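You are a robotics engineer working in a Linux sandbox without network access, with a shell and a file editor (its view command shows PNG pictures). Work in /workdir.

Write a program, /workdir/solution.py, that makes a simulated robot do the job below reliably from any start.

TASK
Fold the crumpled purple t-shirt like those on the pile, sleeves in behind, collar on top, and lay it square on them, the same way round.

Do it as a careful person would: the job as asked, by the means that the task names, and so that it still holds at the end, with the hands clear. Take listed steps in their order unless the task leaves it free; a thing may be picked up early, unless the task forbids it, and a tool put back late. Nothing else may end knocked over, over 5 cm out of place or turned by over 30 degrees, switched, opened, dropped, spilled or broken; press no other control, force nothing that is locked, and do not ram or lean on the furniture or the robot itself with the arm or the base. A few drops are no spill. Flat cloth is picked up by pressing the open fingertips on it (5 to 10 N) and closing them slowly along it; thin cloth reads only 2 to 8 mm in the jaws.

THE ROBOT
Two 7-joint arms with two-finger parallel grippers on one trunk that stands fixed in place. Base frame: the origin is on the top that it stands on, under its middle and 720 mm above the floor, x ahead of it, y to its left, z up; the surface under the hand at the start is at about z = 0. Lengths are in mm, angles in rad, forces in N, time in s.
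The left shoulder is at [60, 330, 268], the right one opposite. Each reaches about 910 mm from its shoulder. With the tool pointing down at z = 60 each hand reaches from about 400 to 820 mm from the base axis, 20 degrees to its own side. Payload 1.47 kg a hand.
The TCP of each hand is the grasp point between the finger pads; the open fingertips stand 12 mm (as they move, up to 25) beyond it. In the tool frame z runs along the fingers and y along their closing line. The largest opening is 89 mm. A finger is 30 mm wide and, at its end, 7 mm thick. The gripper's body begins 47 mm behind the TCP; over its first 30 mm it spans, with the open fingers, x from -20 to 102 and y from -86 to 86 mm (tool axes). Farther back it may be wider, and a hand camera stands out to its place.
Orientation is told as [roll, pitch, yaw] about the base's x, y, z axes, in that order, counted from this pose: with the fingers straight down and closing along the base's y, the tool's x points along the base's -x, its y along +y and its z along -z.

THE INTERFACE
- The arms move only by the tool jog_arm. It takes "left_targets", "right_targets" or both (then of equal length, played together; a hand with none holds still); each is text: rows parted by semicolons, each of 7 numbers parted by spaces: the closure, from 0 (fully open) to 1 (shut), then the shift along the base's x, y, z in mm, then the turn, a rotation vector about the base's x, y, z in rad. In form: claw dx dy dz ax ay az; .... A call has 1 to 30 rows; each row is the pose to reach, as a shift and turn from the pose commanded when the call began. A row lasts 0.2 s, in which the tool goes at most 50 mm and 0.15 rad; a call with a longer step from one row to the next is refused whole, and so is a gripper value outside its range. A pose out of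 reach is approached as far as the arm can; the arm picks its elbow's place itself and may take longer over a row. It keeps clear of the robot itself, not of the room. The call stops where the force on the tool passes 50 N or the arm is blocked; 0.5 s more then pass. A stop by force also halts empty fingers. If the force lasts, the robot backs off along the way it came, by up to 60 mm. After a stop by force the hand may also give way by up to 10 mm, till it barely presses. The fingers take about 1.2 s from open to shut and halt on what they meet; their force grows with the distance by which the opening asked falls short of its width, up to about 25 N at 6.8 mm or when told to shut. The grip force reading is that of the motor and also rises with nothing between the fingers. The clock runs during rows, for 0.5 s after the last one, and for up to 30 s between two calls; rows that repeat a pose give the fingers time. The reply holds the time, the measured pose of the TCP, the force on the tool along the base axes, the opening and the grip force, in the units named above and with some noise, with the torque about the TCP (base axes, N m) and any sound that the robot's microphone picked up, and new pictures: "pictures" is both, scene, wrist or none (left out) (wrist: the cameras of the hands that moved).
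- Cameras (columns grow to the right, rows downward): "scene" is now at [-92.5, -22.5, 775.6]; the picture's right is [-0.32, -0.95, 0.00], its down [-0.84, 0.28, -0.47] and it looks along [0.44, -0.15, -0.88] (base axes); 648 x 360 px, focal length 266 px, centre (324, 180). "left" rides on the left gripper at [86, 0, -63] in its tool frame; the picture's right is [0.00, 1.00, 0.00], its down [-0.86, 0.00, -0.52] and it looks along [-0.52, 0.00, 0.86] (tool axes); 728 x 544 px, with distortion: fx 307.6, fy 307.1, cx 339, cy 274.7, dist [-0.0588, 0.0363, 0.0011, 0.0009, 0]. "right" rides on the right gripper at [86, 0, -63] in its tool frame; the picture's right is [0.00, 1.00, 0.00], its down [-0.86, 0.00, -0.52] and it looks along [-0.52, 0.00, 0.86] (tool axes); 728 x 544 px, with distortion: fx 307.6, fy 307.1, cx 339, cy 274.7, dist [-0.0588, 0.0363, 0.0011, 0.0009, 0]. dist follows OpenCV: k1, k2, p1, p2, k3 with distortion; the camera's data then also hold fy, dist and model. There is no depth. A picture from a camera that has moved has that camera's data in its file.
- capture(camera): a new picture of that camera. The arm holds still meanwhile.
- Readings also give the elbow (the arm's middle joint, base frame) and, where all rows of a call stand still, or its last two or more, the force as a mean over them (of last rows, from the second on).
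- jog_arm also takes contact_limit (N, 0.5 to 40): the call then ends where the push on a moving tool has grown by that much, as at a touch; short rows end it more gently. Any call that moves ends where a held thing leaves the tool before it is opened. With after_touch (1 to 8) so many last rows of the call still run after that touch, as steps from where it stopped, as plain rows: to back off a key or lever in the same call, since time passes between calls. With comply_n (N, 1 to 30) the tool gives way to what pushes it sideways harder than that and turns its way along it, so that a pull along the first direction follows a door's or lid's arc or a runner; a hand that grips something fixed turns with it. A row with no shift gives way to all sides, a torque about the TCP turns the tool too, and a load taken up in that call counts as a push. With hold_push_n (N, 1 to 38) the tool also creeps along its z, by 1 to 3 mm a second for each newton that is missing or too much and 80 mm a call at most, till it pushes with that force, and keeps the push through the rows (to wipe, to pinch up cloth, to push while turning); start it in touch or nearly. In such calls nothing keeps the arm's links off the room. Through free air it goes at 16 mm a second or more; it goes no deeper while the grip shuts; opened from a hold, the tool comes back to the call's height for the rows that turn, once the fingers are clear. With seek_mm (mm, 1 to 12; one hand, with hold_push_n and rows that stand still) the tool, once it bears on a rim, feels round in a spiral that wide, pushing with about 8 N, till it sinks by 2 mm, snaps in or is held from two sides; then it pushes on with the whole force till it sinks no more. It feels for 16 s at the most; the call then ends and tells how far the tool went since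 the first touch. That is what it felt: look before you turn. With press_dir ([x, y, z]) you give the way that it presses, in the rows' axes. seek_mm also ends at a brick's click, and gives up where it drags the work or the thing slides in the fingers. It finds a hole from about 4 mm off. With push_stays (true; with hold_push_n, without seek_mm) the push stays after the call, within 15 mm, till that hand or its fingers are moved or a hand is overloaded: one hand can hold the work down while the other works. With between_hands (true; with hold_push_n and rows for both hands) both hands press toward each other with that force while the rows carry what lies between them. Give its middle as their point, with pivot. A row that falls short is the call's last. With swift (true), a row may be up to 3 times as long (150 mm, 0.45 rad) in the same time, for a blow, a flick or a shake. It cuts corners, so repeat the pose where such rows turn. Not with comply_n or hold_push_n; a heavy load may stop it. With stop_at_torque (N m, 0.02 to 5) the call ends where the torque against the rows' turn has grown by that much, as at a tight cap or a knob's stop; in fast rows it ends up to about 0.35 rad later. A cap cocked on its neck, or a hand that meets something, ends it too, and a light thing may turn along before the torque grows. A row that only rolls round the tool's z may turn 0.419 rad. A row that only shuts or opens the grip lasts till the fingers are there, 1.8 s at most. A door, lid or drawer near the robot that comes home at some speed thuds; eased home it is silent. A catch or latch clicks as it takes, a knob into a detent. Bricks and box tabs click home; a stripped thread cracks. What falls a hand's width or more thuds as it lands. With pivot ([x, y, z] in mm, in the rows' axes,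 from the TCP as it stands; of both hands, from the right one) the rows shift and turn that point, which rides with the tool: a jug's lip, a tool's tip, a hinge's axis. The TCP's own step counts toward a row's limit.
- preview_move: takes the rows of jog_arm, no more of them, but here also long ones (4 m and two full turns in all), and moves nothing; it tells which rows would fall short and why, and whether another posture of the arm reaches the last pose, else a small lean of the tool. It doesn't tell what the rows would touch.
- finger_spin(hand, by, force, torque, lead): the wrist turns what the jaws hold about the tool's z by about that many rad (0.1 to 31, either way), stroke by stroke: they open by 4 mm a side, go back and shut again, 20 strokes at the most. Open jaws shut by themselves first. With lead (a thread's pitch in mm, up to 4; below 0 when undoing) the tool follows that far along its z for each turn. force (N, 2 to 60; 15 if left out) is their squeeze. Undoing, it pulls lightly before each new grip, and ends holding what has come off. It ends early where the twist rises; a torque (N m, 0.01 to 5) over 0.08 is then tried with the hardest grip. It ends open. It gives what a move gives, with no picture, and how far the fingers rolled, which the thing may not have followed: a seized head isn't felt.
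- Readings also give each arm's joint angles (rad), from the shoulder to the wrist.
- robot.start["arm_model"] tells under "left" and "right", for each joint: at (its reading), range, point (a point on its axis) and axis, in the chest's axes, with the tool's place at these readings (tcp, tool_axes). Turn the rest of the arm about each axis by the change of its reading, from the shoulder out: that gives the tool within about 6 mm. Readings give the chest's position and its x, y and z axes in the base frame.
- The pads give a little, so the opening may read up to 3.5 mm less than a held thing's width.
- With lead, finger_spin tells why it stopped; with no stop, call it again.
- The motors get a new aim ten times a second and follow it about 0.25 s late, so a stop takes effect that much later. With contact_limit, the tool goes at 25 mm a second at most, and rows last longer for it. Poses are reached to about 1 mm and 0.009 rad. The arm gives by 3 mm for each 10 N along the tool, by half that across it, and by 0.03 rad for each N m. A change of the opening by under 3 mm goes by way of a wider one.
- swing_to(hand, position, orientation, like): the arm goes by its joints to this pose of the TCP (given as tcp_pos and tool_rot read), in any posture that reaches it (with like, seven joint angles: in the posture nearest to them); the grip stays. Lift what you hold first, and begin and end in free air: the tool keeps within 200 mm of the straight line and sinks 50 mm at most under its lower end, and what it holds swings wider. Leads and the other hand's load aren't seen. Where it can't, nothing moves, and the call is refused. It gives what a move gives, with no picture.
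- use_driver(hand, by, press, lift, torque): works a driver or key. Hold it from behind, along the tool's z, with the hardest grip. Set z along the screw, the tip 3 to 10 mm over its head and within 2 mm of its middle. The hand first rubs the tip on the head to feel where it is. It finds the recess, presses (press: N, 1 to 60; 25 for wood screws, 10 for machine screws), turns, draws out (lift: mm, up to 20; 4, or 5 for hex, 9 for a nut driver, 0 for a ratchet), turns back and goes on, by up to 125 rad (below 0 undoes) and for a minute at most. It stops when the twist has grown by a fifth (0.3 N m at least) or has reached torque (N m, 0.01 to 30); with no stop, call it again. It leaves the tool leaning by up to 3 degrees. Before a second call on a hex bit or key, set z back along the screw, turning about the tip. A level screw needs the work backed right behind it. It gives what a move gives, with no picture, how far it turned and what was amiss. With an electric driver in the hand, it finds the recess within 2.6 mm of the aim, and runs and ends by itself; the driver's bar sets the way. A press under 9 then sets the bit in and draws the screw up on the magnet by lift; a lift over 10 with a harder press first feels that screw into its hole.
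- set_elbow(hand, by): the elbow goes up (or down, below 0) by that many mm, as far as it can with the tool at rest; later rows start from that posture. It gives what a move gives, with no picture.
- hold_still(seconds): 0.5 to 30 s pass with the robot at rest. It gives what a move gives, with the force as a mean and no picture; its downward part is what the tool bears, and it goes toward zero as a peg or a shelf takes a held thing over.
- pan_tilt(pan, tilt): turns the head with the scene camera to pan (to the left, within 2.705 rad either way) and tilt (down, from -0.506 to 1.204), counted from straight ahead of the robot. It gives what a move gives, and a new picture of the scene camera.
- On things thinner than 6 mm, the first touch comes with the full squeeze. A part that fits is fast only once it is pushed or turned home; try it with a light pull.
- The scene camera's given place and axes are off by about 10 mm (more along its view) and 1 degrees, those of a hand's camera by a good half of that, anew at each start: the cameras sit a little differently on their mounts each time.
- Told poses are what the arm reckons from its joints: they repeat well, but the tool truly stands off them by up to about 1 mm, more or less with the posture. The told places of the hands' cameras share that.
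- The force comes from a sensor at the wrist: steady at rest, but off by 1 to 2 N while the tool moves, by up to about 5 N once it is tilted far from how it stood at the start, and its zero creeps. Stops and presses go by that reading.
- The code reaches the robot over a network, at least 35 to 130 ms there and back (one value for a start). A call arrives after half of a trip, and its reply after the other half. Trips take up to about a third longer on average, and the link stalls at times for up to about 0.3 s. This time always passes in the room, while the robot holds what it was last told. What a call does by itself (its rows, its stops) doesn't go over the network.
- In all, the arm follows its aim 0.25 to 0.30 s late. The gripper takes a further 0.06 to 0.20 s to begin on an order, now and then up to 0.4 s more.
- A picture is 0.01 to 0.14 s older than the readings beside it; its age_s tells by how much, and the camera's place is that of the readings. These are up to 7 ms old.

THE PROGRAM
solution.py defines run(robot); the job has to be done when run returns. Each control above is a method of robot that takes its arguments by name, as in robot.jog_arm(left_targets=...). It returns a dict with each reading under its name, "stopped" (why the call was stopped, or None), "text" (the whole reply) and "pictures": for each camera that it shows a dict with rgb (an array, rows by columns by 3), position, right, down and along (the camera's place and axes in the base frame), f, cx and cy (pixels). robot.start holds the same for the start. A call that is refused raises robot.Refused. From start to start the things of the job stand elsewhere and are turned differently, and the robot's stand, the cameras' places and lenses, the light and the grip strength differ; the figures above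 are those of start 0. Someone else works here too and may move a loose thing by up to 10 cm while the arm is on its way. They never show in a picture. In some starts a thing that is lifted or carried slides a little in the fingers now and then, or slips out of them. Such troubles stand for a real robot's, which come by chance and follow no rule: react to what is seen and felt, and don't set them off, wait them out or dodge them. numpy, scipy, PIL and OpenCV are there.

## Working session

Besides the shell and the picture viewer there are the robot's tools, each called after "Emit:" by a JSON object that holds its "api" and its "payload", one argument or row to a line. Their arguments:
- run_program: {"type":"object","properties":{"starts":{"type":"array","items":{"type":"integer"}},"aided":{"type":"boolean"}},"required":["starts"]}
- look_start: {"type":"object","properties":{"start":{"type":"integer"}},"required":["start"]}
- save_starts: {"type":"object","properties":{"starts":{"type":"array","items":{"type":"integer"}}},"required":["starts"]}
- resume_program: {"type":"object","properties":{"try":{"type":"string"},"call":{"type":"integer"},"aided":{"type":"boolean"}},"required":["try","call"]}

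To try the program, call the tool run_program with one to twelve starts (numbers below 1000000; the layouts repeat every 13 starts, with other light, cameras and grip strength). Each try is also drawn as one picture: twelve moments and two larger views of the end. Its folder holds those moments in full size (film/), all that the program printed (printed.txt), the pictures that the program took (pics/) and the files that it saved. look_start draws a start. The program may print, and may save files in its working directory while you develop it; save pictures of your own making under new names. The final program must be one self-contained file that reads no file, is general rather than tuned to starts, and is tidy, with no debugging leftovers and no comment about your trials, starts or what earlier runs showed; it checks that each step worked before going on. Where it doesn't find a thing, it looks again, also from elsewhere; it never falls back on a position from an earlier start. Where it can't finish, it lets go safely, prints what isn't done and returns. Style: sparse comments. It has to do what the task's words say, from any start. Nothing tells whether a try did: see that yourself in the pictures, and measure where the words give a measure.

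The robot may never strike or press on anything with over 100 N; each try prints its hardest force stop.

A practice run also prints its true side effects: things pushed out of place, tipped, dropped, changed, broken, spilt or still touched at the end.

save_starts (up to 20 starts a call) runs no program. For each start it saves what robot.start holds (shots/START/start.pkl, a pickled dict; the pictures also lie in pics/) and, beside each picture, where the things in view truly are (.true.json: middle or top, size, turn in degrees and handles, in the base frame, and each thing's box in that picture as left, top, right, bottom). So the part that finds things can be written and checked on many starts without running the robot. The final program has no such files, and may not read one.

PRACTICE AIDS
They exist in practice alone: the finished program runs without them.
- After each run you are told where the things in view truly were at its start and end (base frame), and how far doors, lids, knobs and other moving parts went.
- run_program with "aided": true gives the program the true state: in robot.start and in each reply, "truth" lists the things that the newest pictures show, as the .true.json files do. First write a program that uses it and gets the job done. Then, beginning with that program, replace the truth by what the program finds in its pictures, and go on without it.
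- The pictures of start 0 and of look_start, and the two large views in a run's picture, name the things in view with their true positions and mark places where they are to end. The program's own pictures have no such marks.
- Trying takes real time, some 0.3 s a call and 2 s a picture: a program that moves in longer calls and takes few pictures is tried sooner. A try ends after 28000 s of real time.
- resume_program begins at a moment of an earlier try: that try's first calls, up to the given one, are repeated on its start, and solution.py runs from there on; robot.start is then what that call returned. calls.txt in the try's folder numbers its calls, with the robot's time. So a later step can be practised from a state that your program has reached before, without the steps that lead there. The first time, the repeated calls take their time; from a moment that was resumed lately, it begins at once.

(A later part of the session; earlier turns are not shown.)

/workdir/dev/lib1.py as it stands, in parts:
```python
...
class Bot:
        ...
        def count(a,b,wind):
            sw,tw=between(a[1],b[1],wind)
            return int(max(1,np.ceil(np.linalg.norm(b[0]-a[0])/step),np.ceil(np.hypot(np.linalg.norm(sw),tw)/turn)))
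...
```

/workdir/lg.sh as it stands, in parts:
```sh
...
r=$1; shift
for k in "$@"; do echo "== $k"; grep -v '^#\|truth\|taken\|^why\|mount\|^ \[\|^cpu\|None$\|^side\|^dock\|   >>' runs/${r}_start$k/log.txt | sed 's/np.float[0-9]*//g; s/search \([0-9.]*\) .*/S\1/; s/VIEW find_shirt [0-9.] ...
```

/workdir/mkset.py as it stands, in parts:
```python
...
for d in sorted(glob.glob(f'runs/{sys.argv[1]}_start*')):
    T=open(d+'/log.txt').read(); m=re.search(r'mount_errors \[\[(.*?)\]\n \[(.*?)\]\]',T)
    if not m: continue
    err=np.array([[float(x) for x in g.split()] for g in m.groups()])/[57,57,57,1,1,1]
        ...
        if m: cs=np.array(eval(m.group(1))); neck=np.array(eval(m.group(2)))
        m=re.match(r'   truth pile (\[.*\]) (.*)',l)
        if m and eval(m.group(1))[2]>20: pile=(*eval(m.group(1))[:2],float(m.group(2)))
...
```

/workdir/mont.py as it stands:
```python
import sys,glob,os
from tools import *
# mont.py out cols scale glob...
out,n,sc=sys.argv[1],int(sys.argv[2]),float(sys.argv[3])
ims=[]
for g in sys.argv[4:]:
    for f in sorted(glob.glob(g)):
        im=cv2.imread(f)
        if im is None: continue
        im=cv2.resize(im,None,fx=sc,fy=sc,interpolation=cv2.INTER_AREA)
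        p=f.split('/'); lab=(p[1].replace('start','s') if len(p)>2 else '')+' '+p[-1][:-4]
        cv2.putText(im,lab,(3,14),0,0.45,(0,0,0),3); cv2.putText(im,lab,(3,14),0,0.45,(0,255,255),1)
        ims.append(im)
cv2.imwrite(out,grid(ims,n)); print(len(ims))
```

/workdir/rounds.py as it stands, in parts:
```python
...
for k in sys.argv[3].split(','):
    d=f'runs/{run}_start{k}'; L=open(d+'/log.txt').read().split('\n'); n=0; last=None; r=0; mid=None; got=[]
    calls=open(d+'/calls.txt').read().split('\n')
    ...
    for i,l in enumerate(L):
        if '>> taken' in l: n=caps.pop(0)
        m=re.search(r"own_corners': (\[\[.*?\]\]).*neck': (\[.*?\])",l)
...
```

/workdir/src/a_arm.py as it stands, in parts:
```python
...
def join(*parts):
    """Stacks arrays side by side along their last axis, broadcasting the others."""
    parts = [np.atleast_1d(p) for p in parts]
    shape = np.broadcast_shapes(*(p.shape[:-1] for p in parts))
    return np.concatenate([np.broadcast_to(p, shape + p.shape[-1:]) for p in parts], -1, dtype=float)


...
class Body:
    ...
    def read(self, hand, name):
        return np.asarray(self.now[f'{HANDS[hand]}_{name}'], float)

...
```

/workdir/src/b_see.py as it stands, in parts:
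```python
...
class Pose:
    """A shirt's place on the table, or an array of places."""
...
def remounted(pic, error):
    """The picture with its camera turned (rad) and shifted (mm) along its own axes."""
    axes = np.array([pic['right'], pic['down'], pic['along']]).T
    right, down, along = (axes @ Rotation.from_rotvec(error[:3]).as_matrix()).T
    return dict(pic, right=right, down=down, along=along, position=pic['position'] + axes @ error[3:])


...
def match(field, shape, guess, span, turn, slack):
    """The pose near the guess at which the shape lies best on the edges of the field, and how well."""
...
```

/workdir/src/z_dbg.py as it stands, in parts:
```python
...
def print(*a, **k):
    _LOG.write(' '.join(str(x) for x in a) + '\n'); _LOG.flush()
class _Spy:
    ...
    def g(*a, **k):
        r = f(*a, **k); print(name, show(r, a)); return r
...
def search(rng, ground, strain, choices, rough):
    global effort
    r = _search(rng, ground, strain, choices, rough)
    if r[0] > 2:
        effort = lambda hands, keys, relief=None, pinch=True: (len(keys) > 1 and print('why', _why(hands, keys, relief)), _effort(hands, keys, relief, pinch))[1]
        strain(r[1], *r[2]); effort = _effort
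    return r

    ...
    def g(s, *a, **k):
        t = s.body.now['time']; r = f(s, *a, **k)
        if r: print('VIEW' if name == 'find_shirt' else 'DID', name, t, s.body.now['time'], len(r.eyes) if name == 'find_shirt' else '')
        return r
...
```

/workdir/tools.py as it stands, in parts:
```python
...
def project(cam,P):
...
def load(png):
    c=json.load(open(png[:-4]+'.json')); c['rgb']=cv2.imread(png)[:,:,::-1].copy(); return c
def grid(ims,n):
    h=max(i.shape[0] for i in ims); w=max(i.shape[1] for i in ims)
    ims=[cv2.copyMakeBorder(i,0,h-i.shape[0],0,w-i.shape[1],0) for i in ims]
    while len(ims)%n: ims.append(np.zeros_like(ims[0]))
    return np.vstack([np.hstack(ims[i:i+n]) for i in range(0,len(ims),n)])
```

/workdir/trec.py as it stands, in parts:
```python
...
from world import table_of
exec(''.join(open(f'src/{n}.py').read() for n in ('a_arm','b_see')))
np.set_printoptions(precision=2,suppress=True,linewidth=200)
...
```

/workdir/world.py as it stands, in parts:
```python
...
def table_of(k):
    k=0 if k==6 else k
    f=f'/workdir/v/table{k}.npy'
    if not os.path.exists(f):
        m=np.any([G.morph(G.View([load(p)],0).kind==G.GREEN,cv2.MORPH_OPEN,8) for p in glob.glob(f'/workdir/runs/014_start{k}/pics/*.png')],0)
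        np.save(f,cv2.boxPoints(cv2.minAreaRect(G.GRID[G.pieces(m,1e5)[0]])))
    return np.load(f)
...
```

View /workdir/v/a.png

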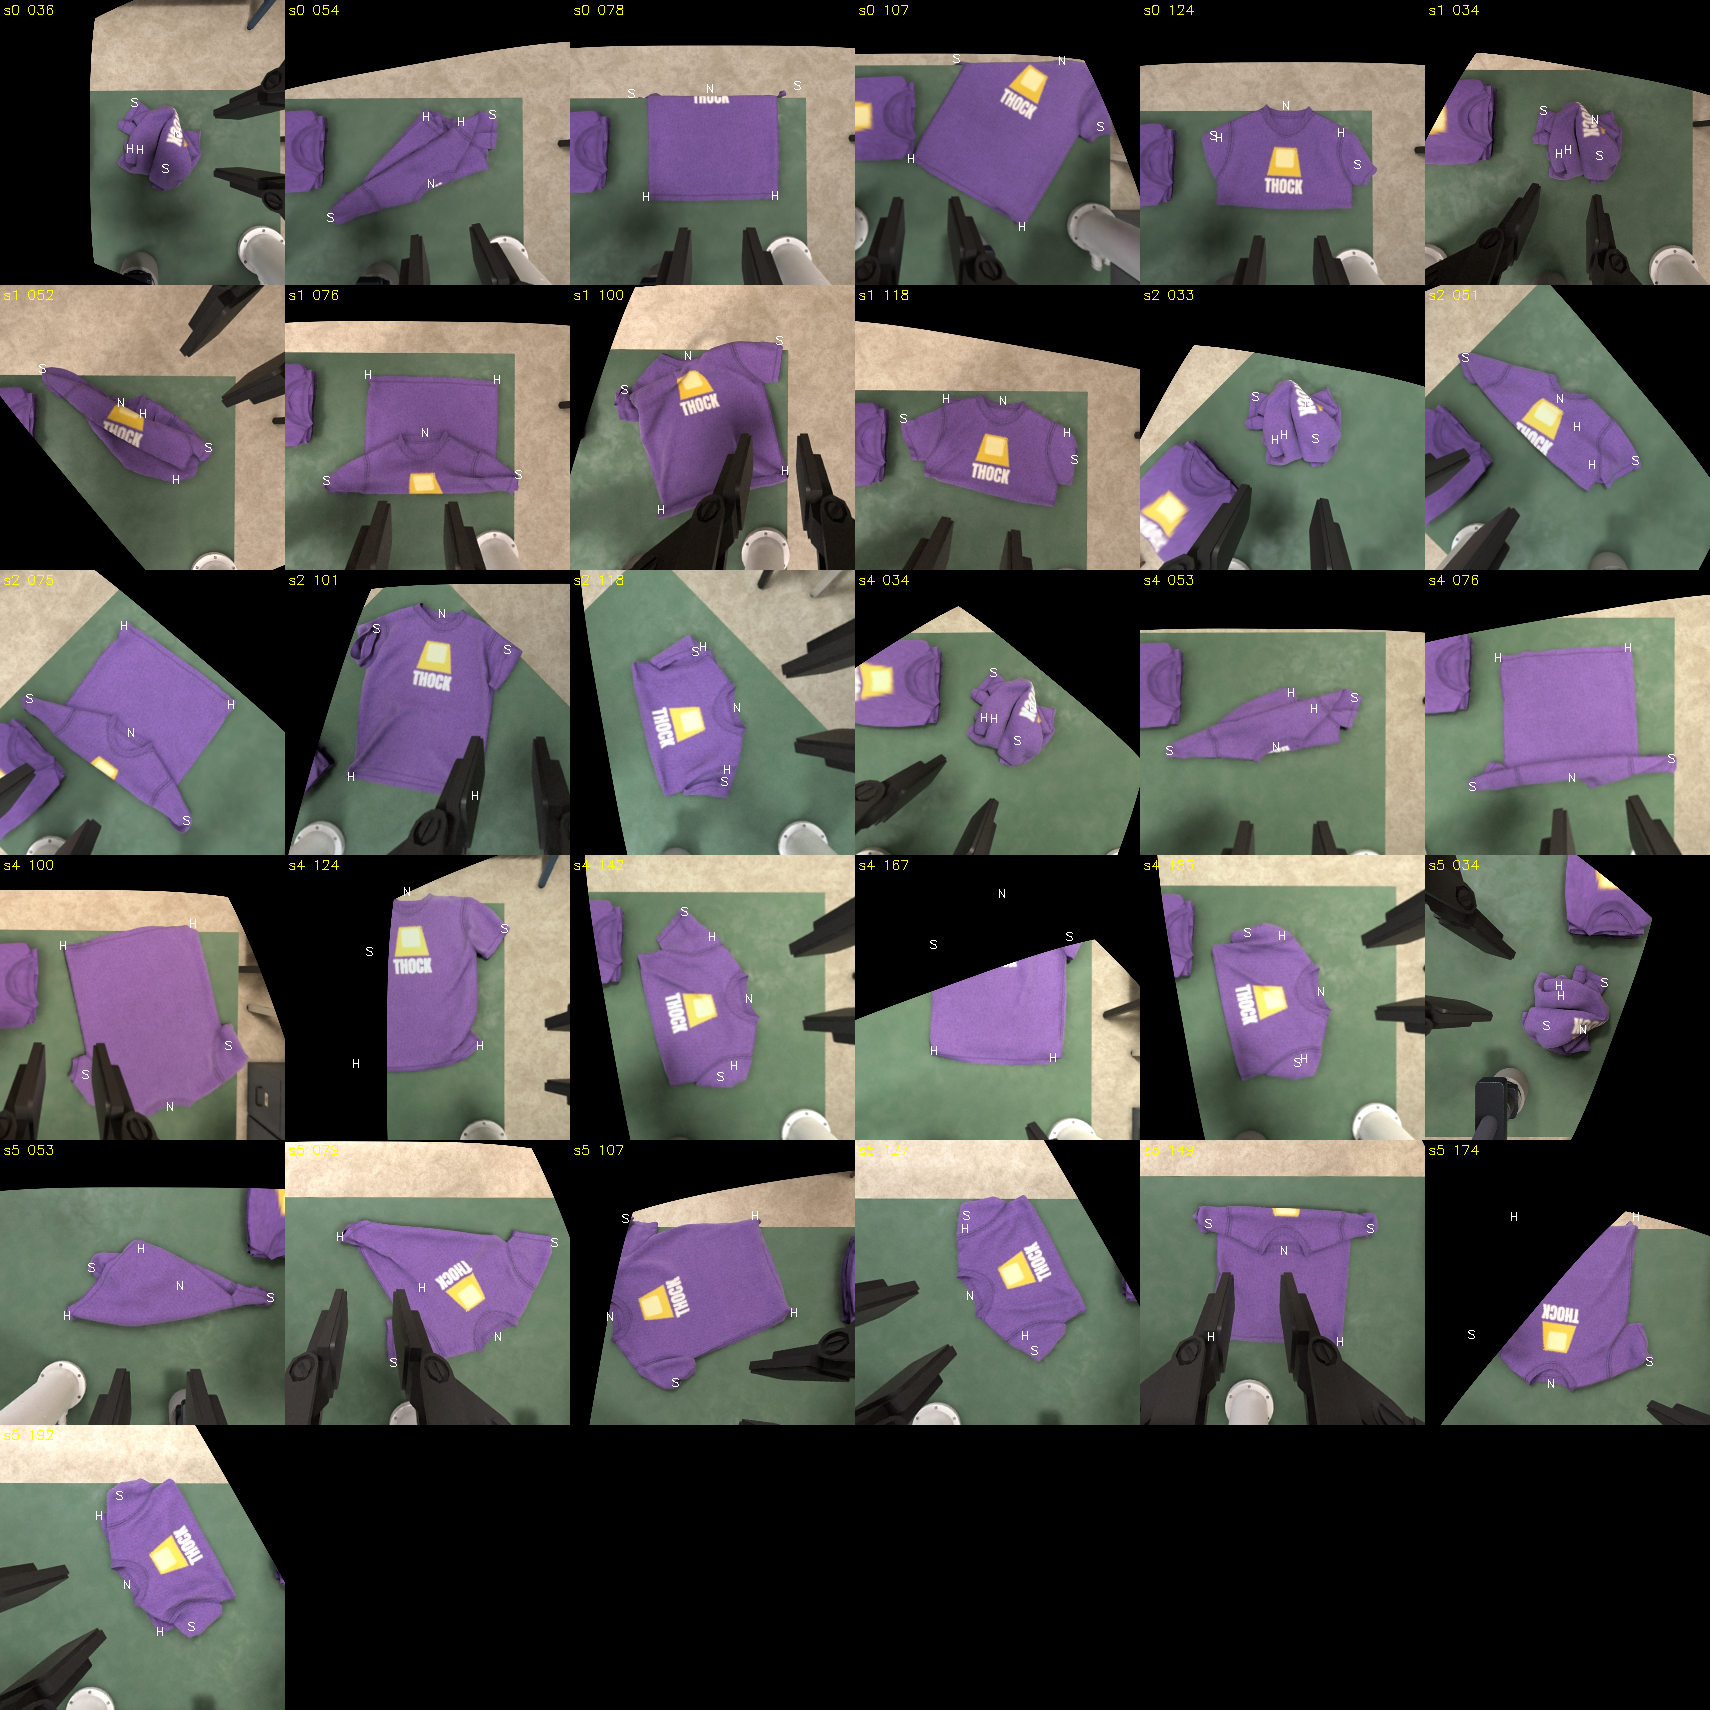

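View /workdir/v/b.png

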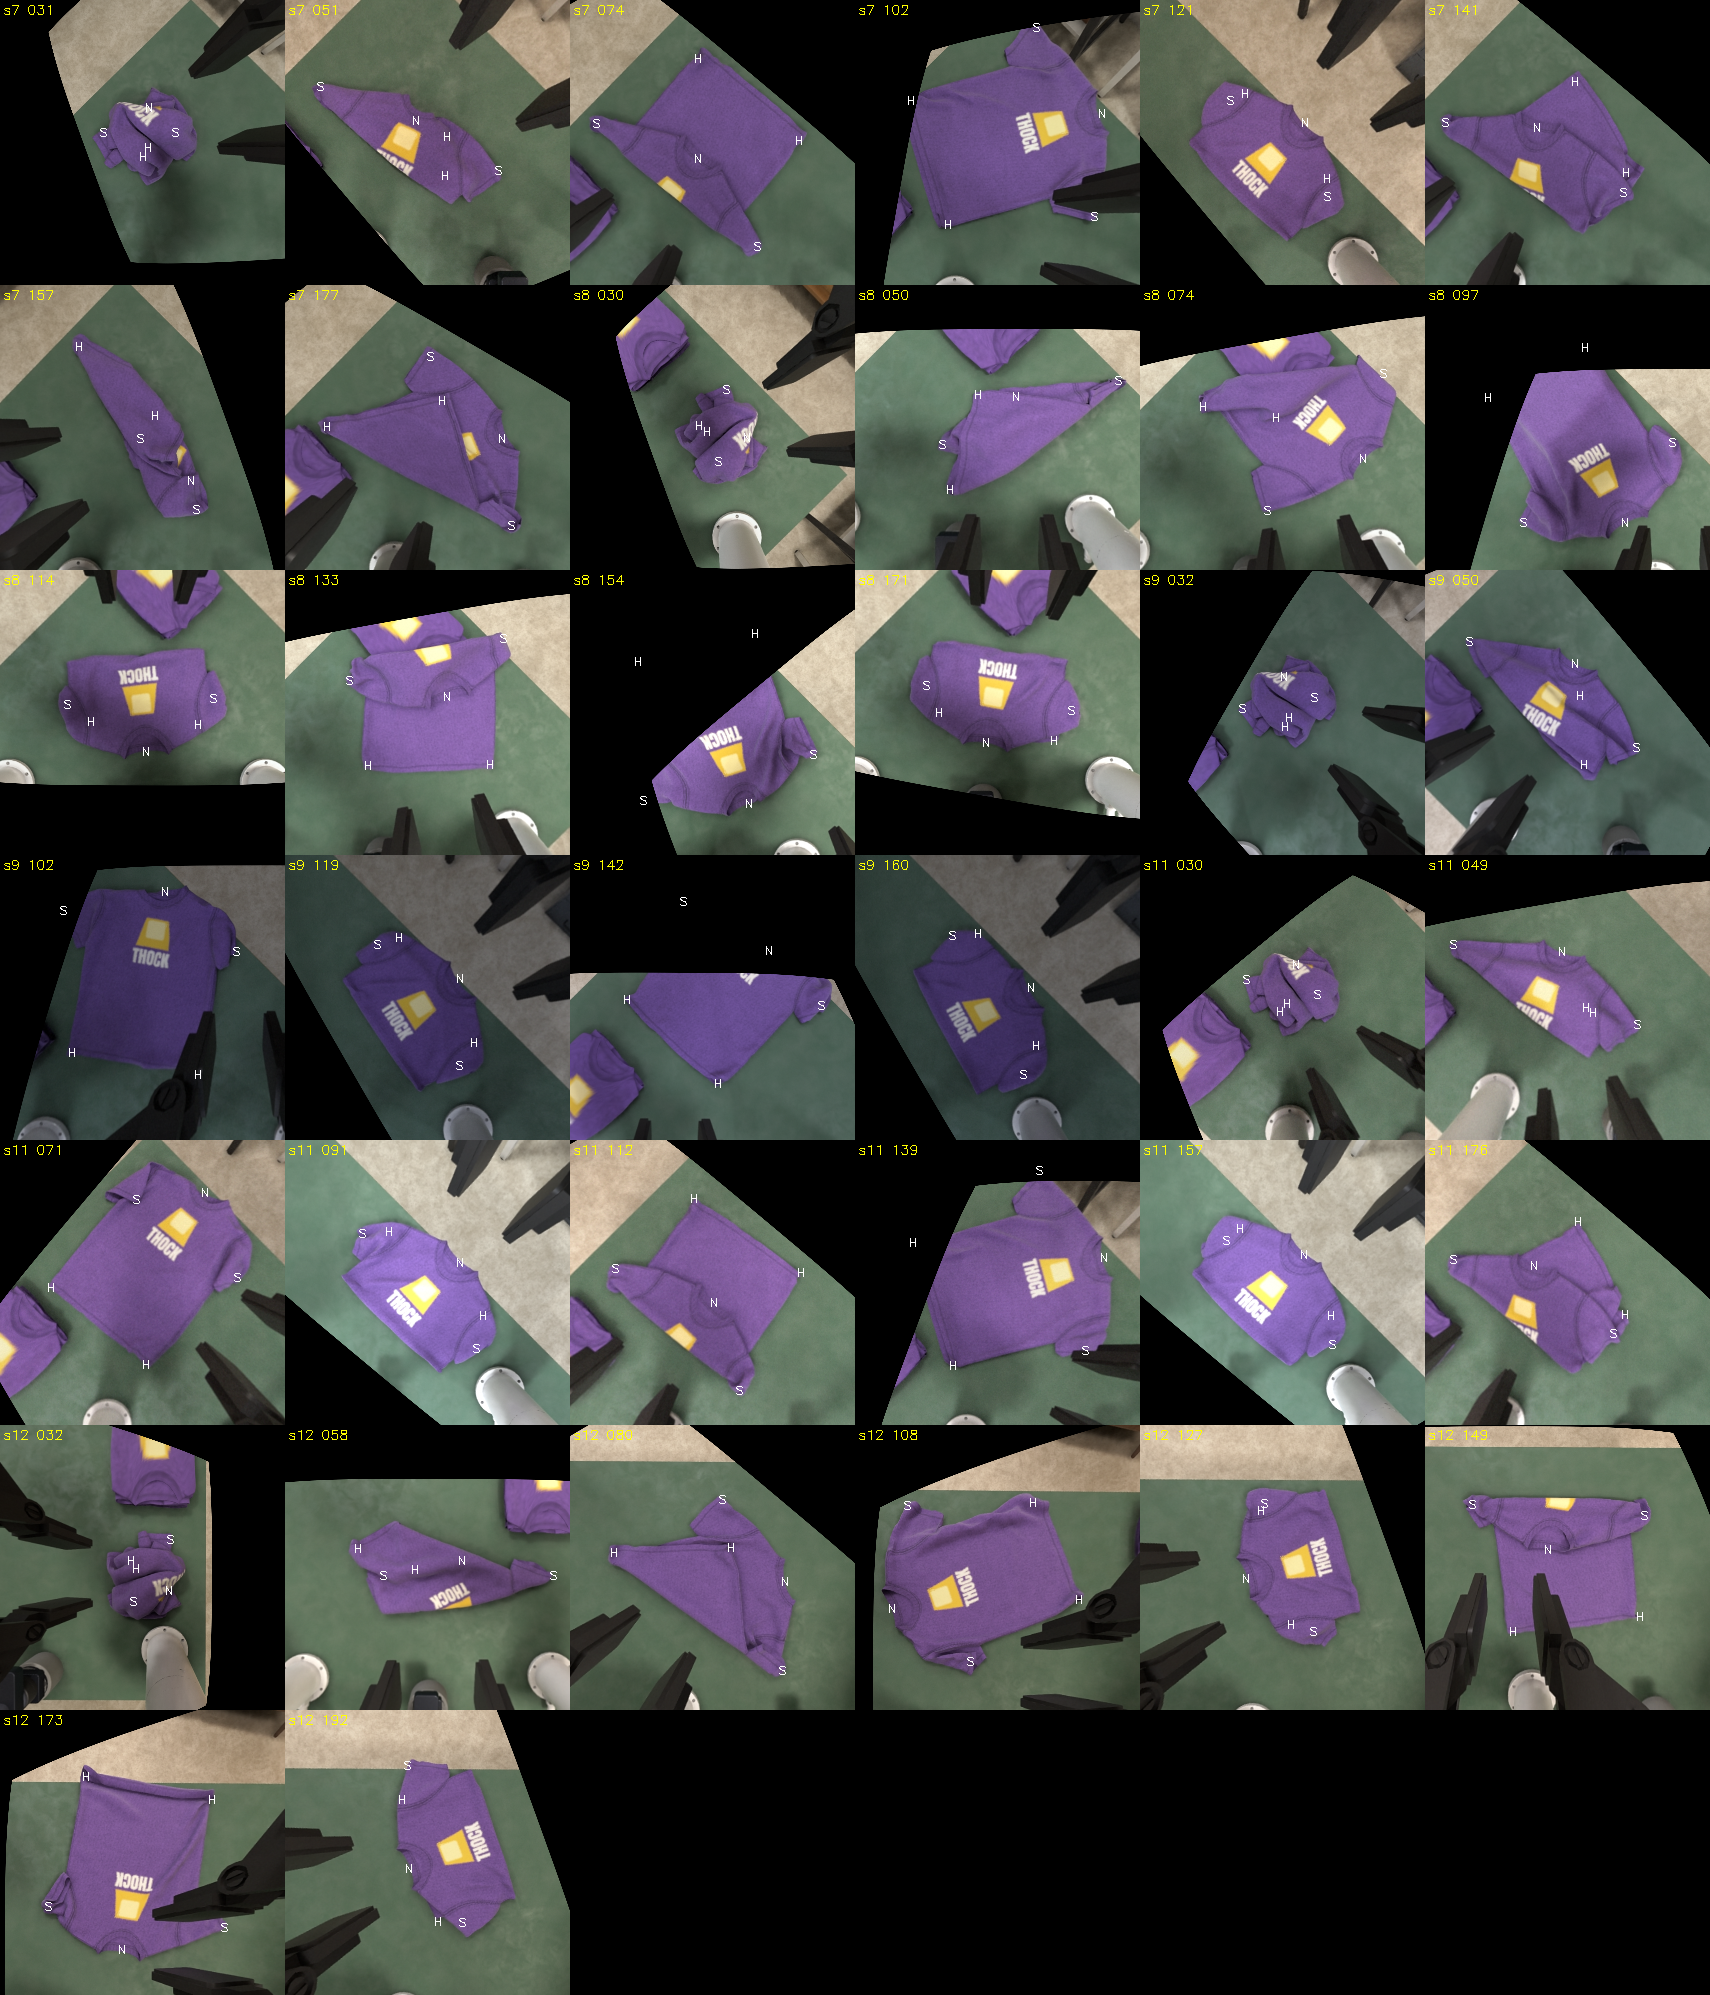

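```bash
cd /workdir && cat > fin.py <<'E'
import sys,re,glob,json
from tools import *
# fin.py out run starts: the last pictures of the packet on the pile, in the pile's frame
out,run=sys.argv[1],sys.argv[2]; ims=[]
for k in sys.argv[3].split(','):
    d=f'runs/{run}_start{k}'; T=open(d+'/log.txt').read(); m=re.search(r'mount_errors \[\[(.*?)\]\n \[(.*?)\]\]',T)
    err=np.array([[float(x) for x in g.split()] for g in m.groups()])/[57,57,57,1,1,1]
    exec(''.join(open(f'src/{n}.py').read() for n in ('a_arm','b_see')))
    pics=sorted(glob.glob(d+'/pics/*.png')); nums=[int(p.split('/')[-1][:3]) for p in pics if 'scene' not in p]; caps=[x for x in nums if nums.count(x)==1]
    for l in T.split('\n'):
        if '>> taken' in l: n=caps.pop(0)
        m=re.match(r'   truth pile (\[.*\]) (.*)',l)
        if m and eval(m.group(1))[2]>20: pile=(*eval(m.group(1))[:2],float(m.group(2)))
        if l.startswith('inspect'):
            f=[p for p in pics if int(p.split('/')[-1][:3])==n][-1]; pic=remounted(load(f),err[int('right' in f)])
            P=Pose(pile[:2],np.radians(pile[2]+90)); r=0.75; u=np.arange(-180,180,r); S,L=np.meshgrid(u,-u)
            uv=project(pic,join(P(S,L),55).astype(np.float32)); im=cv2.remap(pic['rgb'],uv,None,cv2.INTER_CUBIC)[:,:,::-1].copy()
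            im=np.clip(im*(150/np.median(im[140:340,140:340].max(2))),0,255).astype(np.uint8)
            for sx in (-1,1):
                for sy in (-1,1): cv2.drawMarker(im,(int((180+sx*107.5)/r),int((180+sy*122)/r)),(0,255,255),0,12)
            cv2.putText(im,f's{k} {n}',(3,14),0,0.5,(0,255,255),1); ims.append(im)
cv2.imwrite(out,grid(ims,min(4,len(ims)))); print(len(ims))
E
python fin.py v/a.png 016 1,2,5,8,9,12; grep -n 'truth {' runs/016_start1/log.txt | tail -1; ls runs/016_start1 runs/016_start1/film
```

```text
6
202:   truth {'own_corners': [[467.0, 165.0, 43.0], [407.0, 184.0, 56.0], [461.0, 210.0, 57.0], [435.0, 261.0, 42.0]], 'neck': [462.0, 140.0, 43.0], 'lies_open': 0.29, 'top_z': 85.0, 'corners': [[350.0, 384.0, 63.0], [334.0, 156.0, 53.0], [553.0, 150.0, 50.0], [541.0, 360.0, 63.0]]}
runs/016_start1:
calls.txt
film
film.png
log.txt
pics
printed.txt
solution.py

runs/016_start1/film:
00_0s.png
01_10s.png
02_27s.png
03_45s.png
04_68s.png
05_87s.png
06_107s.png
07_127s.png
08_155s.png
09_186s.png
10_218s.png
11_252s.png
```

View /workdir/v/a.png

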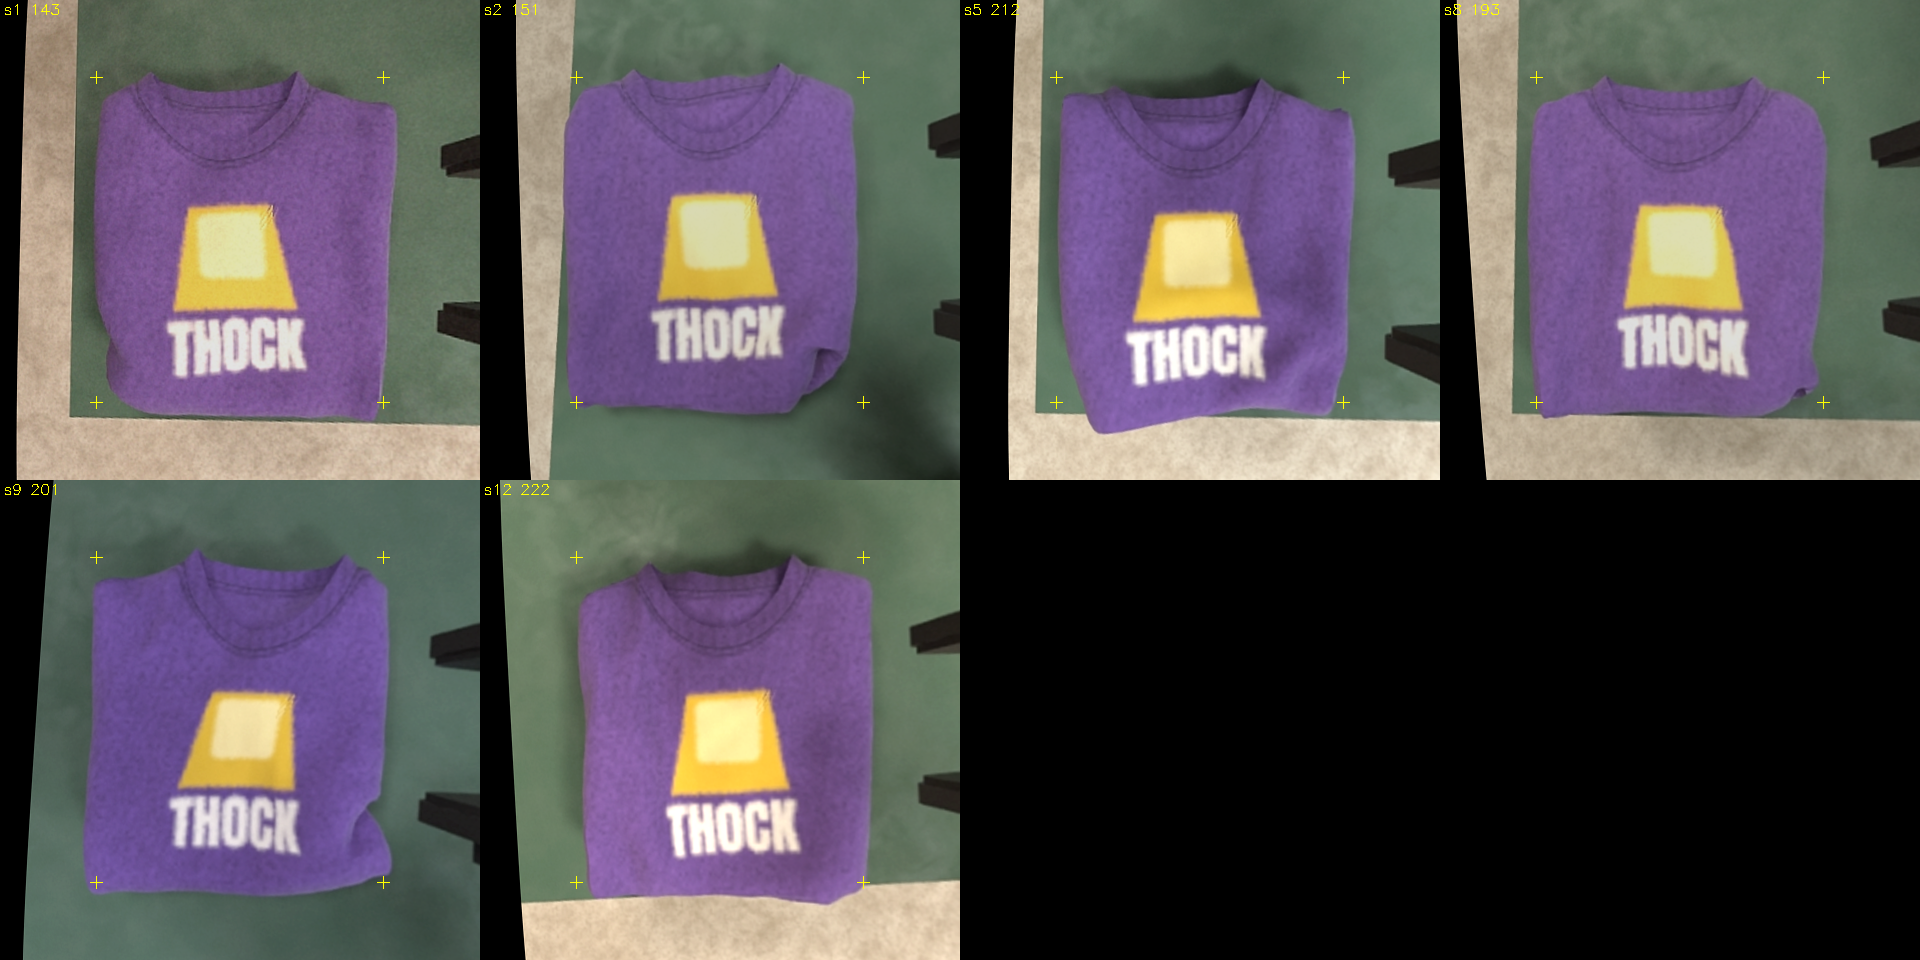

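View /workdir/runs/016_start1/film.png

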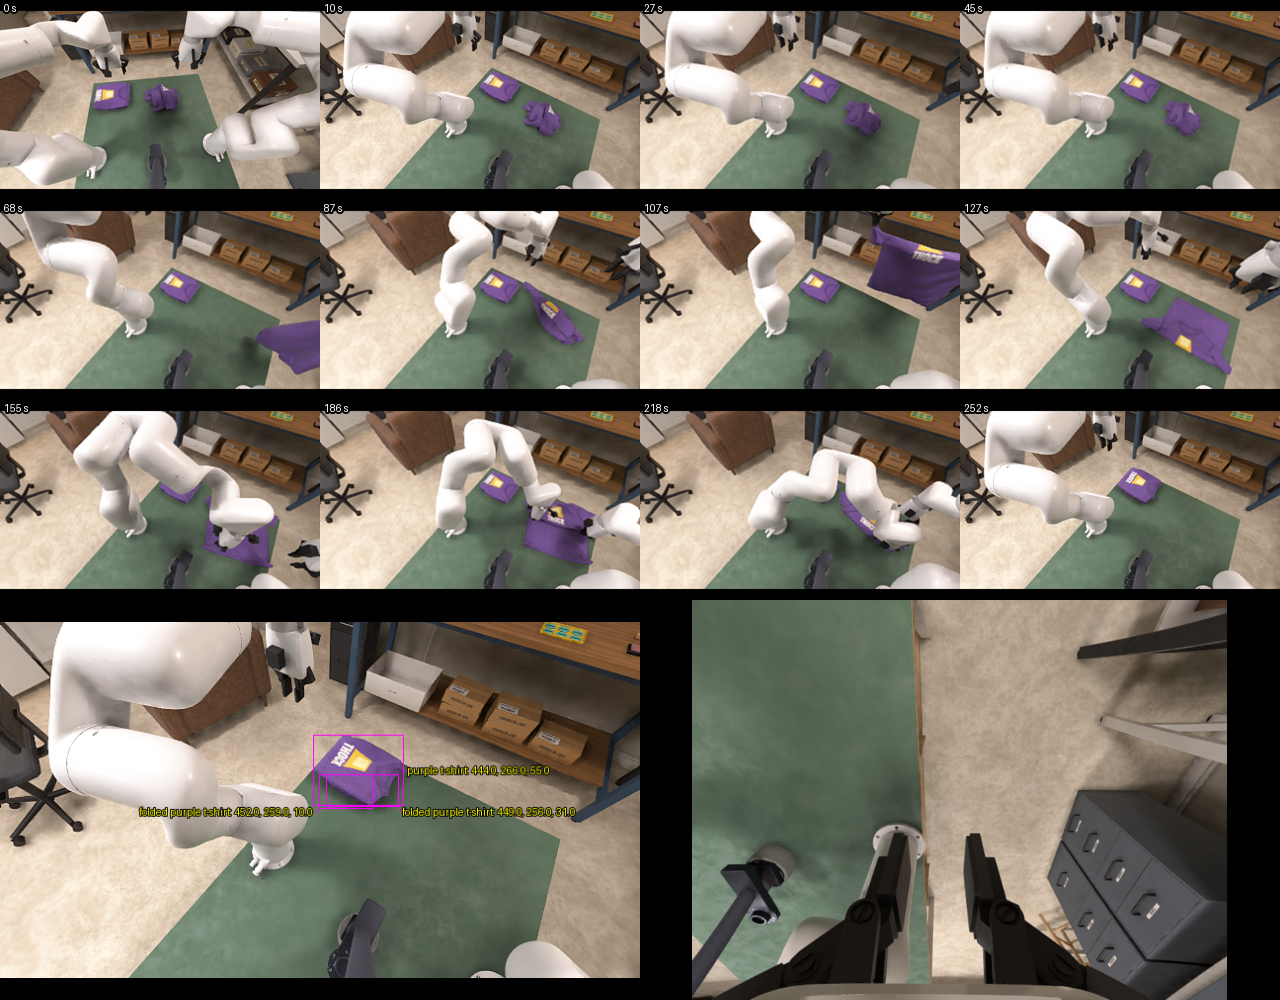

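```bash
cd /workdir && for k in 1 2 5 8 9 12; do grep 'truth {' runs/016_start$k/log.txt | tail -1 | sed 's/.*lies_open/lies_open/'; done; python -c "
import json
for t in json.load(open('shots/1/pics/000_scene.true.json'))['things']: print(t)"; grep -v 'truth\|taken' runs/016_start0/log.txt | sed -n '/DID fold_half/,/not found/p' | cut -c1-230 | head -50; python mont.py v/a.png 3 1 runs/016_start0/film/0[789]* runs/016_start0/film/1* runs/016_start5/film/11*
```

```text
lies_open': 0.29, 'top_z': 85.0, 'corners': [[350.0, 384.0, 63.0], [334.0, 156.0, 53.0], [553.0, 150.0, 50.0], [541.0, 360.0, 63.0]]}
lies_open': 0.29, 'top_z': 93.0, 'corners': [[150.0, 451.0, 58.0], [292.0, 276.0, 46.0], [429.0, 423.0, 54.0], [257.0, 581.0, 56.0]]}
lies_open': 0.28, 'top_z': 84.0, 'corners': [[630.0, -154.0, 58.0], [401.0, -143.0, 52.0], [401.0, -349.0, 65.0], [635.0, -322.0, 66.0]]}
lies_open': 0.3, 'top_z': 87.0, 'corners': [[587.0, 75.0, 62.0], [425.0, -67.0, 46.0], [569.0, -210.0, 55.0], [731.0, -46.0, 52.0]]}
lies_open': 0.3, 'top_z': 87.0, 'corners': [[341.0, 352.0, 54.0], [497.0, 503.0, 51.0], [342.0, 666.0, 54.0], [198.0, 502.0, 52.0]]}
lies_open': 0.29, 'top_z': 84.0, 'corners': [[684.0, -189.0, 58.0], [456.0, -186.0, 51.0], [478.0, -398.0, 53.0], [692.0, -384.0, 63.0]]}
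{'name': 'purple t-shirt', 'centre': [394.0, -85.0, 24.0], 'corners': [[299.0, -144.0, 13.0], [484.0, -165.0, 2.0], [481.0, 27.0, 13.0], [306.0, 1.0, 4.0]], 'top_z': 70.0, 'own_corners': [[364.0, -22.0, 1.0], [374.0, -46.0, 2.0], [359.0, -129.0, 1.0], [477.0, 18.0, 1.0]], 'lies_open': 0.2, 'neck': [454.0, -115.0, 2.0], 'box': [292, 148, 361, 204]}
{'name': 'folded purple t-shirt', 'centre': [449.0, 256.0, 31.0], 'size': [215.0, 244.0, 21.0], 'yaw': -179.0, 'tilt': 0, 'foot_top_z': [21.0, 41.0], 'box': [189, 144, 263, 199]}
{'name': 'folded purple t-shirt', 'centre': [452.0, 259.0, 10.0], 'size': [215.0, 244.0, 21.0], 'yaw': 179.0, 'tilt': 0, 'foot_top_z': [-2.0, 22.0], 'box': [189, 164, 263, 201]}
DID fold_half 189.4 212.6 
#93 swing_to real 2 t=215.0 L [379.6, 218.3, 274.9] g31.6 F[0.1, -0.2, -0.1] q3=0.01 q7=1.09 R [248.1, -296.9, 194.2] g30.7 F[0.6, 0.0, -0.4] q3=-0.16 q7=-1.22 
#94 swing_to real 1 t=217.5 L [339.8, 429.7, 355.3] g31.6 F[0.2, -0.1, -0.2] q3=-0.01 q7=-0.33 R [248.1, -297.0, 194.2] g30.7 F[0.6, 0.0, -0.2] q3=-0.16 q7=-1.22 
#95 swing_to real 2 t=219.3 L [339.8, 429.8, 355.3] g31.6 F[0.0, 0.1, -0.2] q3=-0.01 q7=-0.33 R [287.1, -233.9, 295.3] g30.7 F[0.0, -0.4, 0.5] q3=0.01 q7=-0.32 
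#96 swing_to real 1 t=221.4 L [339.8, 429.8, 355.3] g31.6 F[0.0, 0.2, -0.3] q3=-0.01 q7=-0.33 R [304.6, -150.6, 395.7] g30.7 F[-0.5, 0.1, 1.4] q3=0.02 q7=0.77 
VIEW find_shirt 212.6 221.4 1
half -262.21180042294736 8.33001124747257 3.140854171634146 -175.33520703637126 181.2231827555499 -220.8062164642469 243.96889366570846
face 0.1592012574176558 [-172.64  111.61] False
face 0.00930695043114776 [0. 0.] False
find_shoulders None
find_hem None
search 1.56 ground 0.61 [ 535. -133.] 6 [-1.   -1.57 -1.57]
#98 swing_to real 2 t=224.4 L [422.5, 283.7, 275.0] g31.6 F[-0.2, 0.0, 0.0] q3=0.01 q7=0.04 R [304.8, -151.3, 395.4] g30.7 F[-0.2, -0.3, 1.5] q3=0.02 q7=0.76 
#99 swing_to real 1 t=226.0 L [419.0, 85.9, 194.6] g31.6 F[0.0, 0.0, -0.6] q3=0.02 q7=0.41 R [304.8, -151.2, 395.4] g30.7 F[-0.2, -0.7, 1.5] q3=0.02 q7=0.76 
#100 swing_to real 1 t=227.5 L [419.0, 85.7, 194.6] g31.6 F[0.0, 0.3, -0.1] q3=0.02 q7=0.41 R [346.9, -281.9, 295.4] g30.7 F[-0.2, -0.2, 1.3] q3=0.01 q7=0.28 
#101 swing_to real 1 t=228.9 L [419.0, 85.7, 194.6] g31.6 F[0.2, 0.4, -0.4] q3=0.02 q7=0.41 R [327.8, -410.4, 195.0] g30.7 F[0.1, -0.3, 0.7] q3=-0.01 q7=-0.11 
#103 jog_arm real 4 t=231.0 L [413.3, 51.7, 30.7] g44.3 F[0.4, -0.5, 0.3] q3=0.06 q7=0.51 R [333.6, -375.8, 29.9] g45.0 F[0.3, -0.4, 0.2] q3=0.07 q7=-0.01 
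#104 jog_arm real 41 t=235.8 L [414.0, 50.0, 28.8] g4.3 F[-0.2, -1.6, 6.3] q3=0.06 q7=0.51 R [335.3, -375.4, 28.4] g3.7 F[0.4, 0.2, 5.6] q3=0.07 q7=-0.01 
#105 jog_arm real 36 t=241.1 L [149.1, 41.3, 456.4] g4.3 F[0.1, -0.6, -0.7] q3=0.35 q7=1.15 R [199.1, -383.0, 456.8] g3.7 F[0.9, 0.5, -0.6] q3=-0.12 q7=-0.30 
#106 jog_arm real 8 t=242.4 L [149.2, 48.8, 460.1] g4.3 F[0.4, -2.1, -0.9] q3=0.33 q7=1.14 R [199.5, -393.3, 458.5] g3.7 F[1.1, 2.6, -0.7] q3=-0.15 q7=-0.34 
#107 jog_arm real 34 t=246.9 L [512.7, 85.9, 43.8] g4.3 F[0.4, -1.7, -0.3] q3=0.08 q7=0.64 R [557.7, -352.3, 43.0] g3.7 F[0.0, 1.9, 0.7] q3=-0.01 q7=-0.15 
#108 jog_arm real 12 t=248.3 L [512.4, 87.3, 42.5] g31.3 F[0.2, 0.2, -0.4] q3=0.08 q7=0.64 R [557.9, -353.1, 42.5] g30.7 F[0.1, 0.1, 0.4] q3=-0.01 q7=-0.15 
#109 jog_arm real 24 t=250.8 L [512.6, 86.7, 195.7] g31.3 F[0.0, -0.1, -0.3] q3=0.09 q7=0.61 R [557.4, -353.7, 194.6] g30.7 F[0.2, -0.4, 1.0] q3=-0.01 q7=-0.15 
DID spread 221.4 250.8 
#110 swing_to real 2 t=253.1 L [464.8, 298.8, 275.1] g31.3 F[0.0, 0.0, -0.4] q3=-0.01 q7=0.13 R [557.4, -353.6, 194.5] g30.7 F[0.3, 0.0, 0.8] q3=-0.01 q7=-0.15 
#111 swing_to real 1 t=254.4 L [340.2, 429.5, 355.0] g31.3 F[0.2, 0.3, -0.6] q3=-0.01 q7=-0.33 R [557.5, -353.0, 194.5] g30.7 F[-0.3, -0.4, 0.3] q3=-0.01 q7=-0.15 
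#112 swing_to real 2 t=256.7 L [341.3, 429.2, 354.7] g31.3 F[0.0, 0.1, -0.4] q3=-0.01 q7=-0.33 R [443.7, -212.4, 306.4] g30.7 F[0.1, -0.5, 1.0] q3=0.01 q7=0.17 
#113 swing_to real 1 t=258.8 L [341.3, 429.2, 354.7] g31.3 F[-0.1, 0.0, -0.4] q3=-0.01 q7=-0.33 R [301.9, -145.4, 418.6] g30.7 F[-0.4, -0.4, 1.7] q3=0.01 q7=0.57 
#115 swing_to real 1 t=260.6 L [341.4, 429.1, 354.7] g31.3 F[0.1, -0.1, -0.4] q3=-0.01 q7=-0.33 R [356.9, -285.1, 387.5] g30.7 F[-0.1, -0.4, 1.2] q3=0.00 q7=0.06 
#116 swing_to real 1 t=262.2 L [341.4, 429.0, 354.7] g31.3 F[0.0, 0.1, -0.3] q3=-0.01 q7=-0.33 R [340.0, -430.5, 355.0] g30.7 F[0.4, -0.2, 0.3] q3=-0.01 q7=-0.34 
#117 pan_tilt real 2 t=264.1 L [341.4, 429.0, 354.7] g31.3 F[0.1, 0.1, -0.4] q3=-0.01 q7=-0.33 R [340.2, -430.0, 355.1] g30.7 F[0.2, -0.1, 0.5] q3=-0.01 q7=-0.33 
#118 pan_tilt real 2 t=266.0 L [341.4, 429.0, 354.7] g31.3 F[0.1, 0.1, -0.4] q3=-0.01 q7=-0.33 R [340.2, -430.0, 355.1] g30.7 F[0.4, -0.2, 0.6] q3=-0.01 q7=-0.33 
the shirt was not found
6
```

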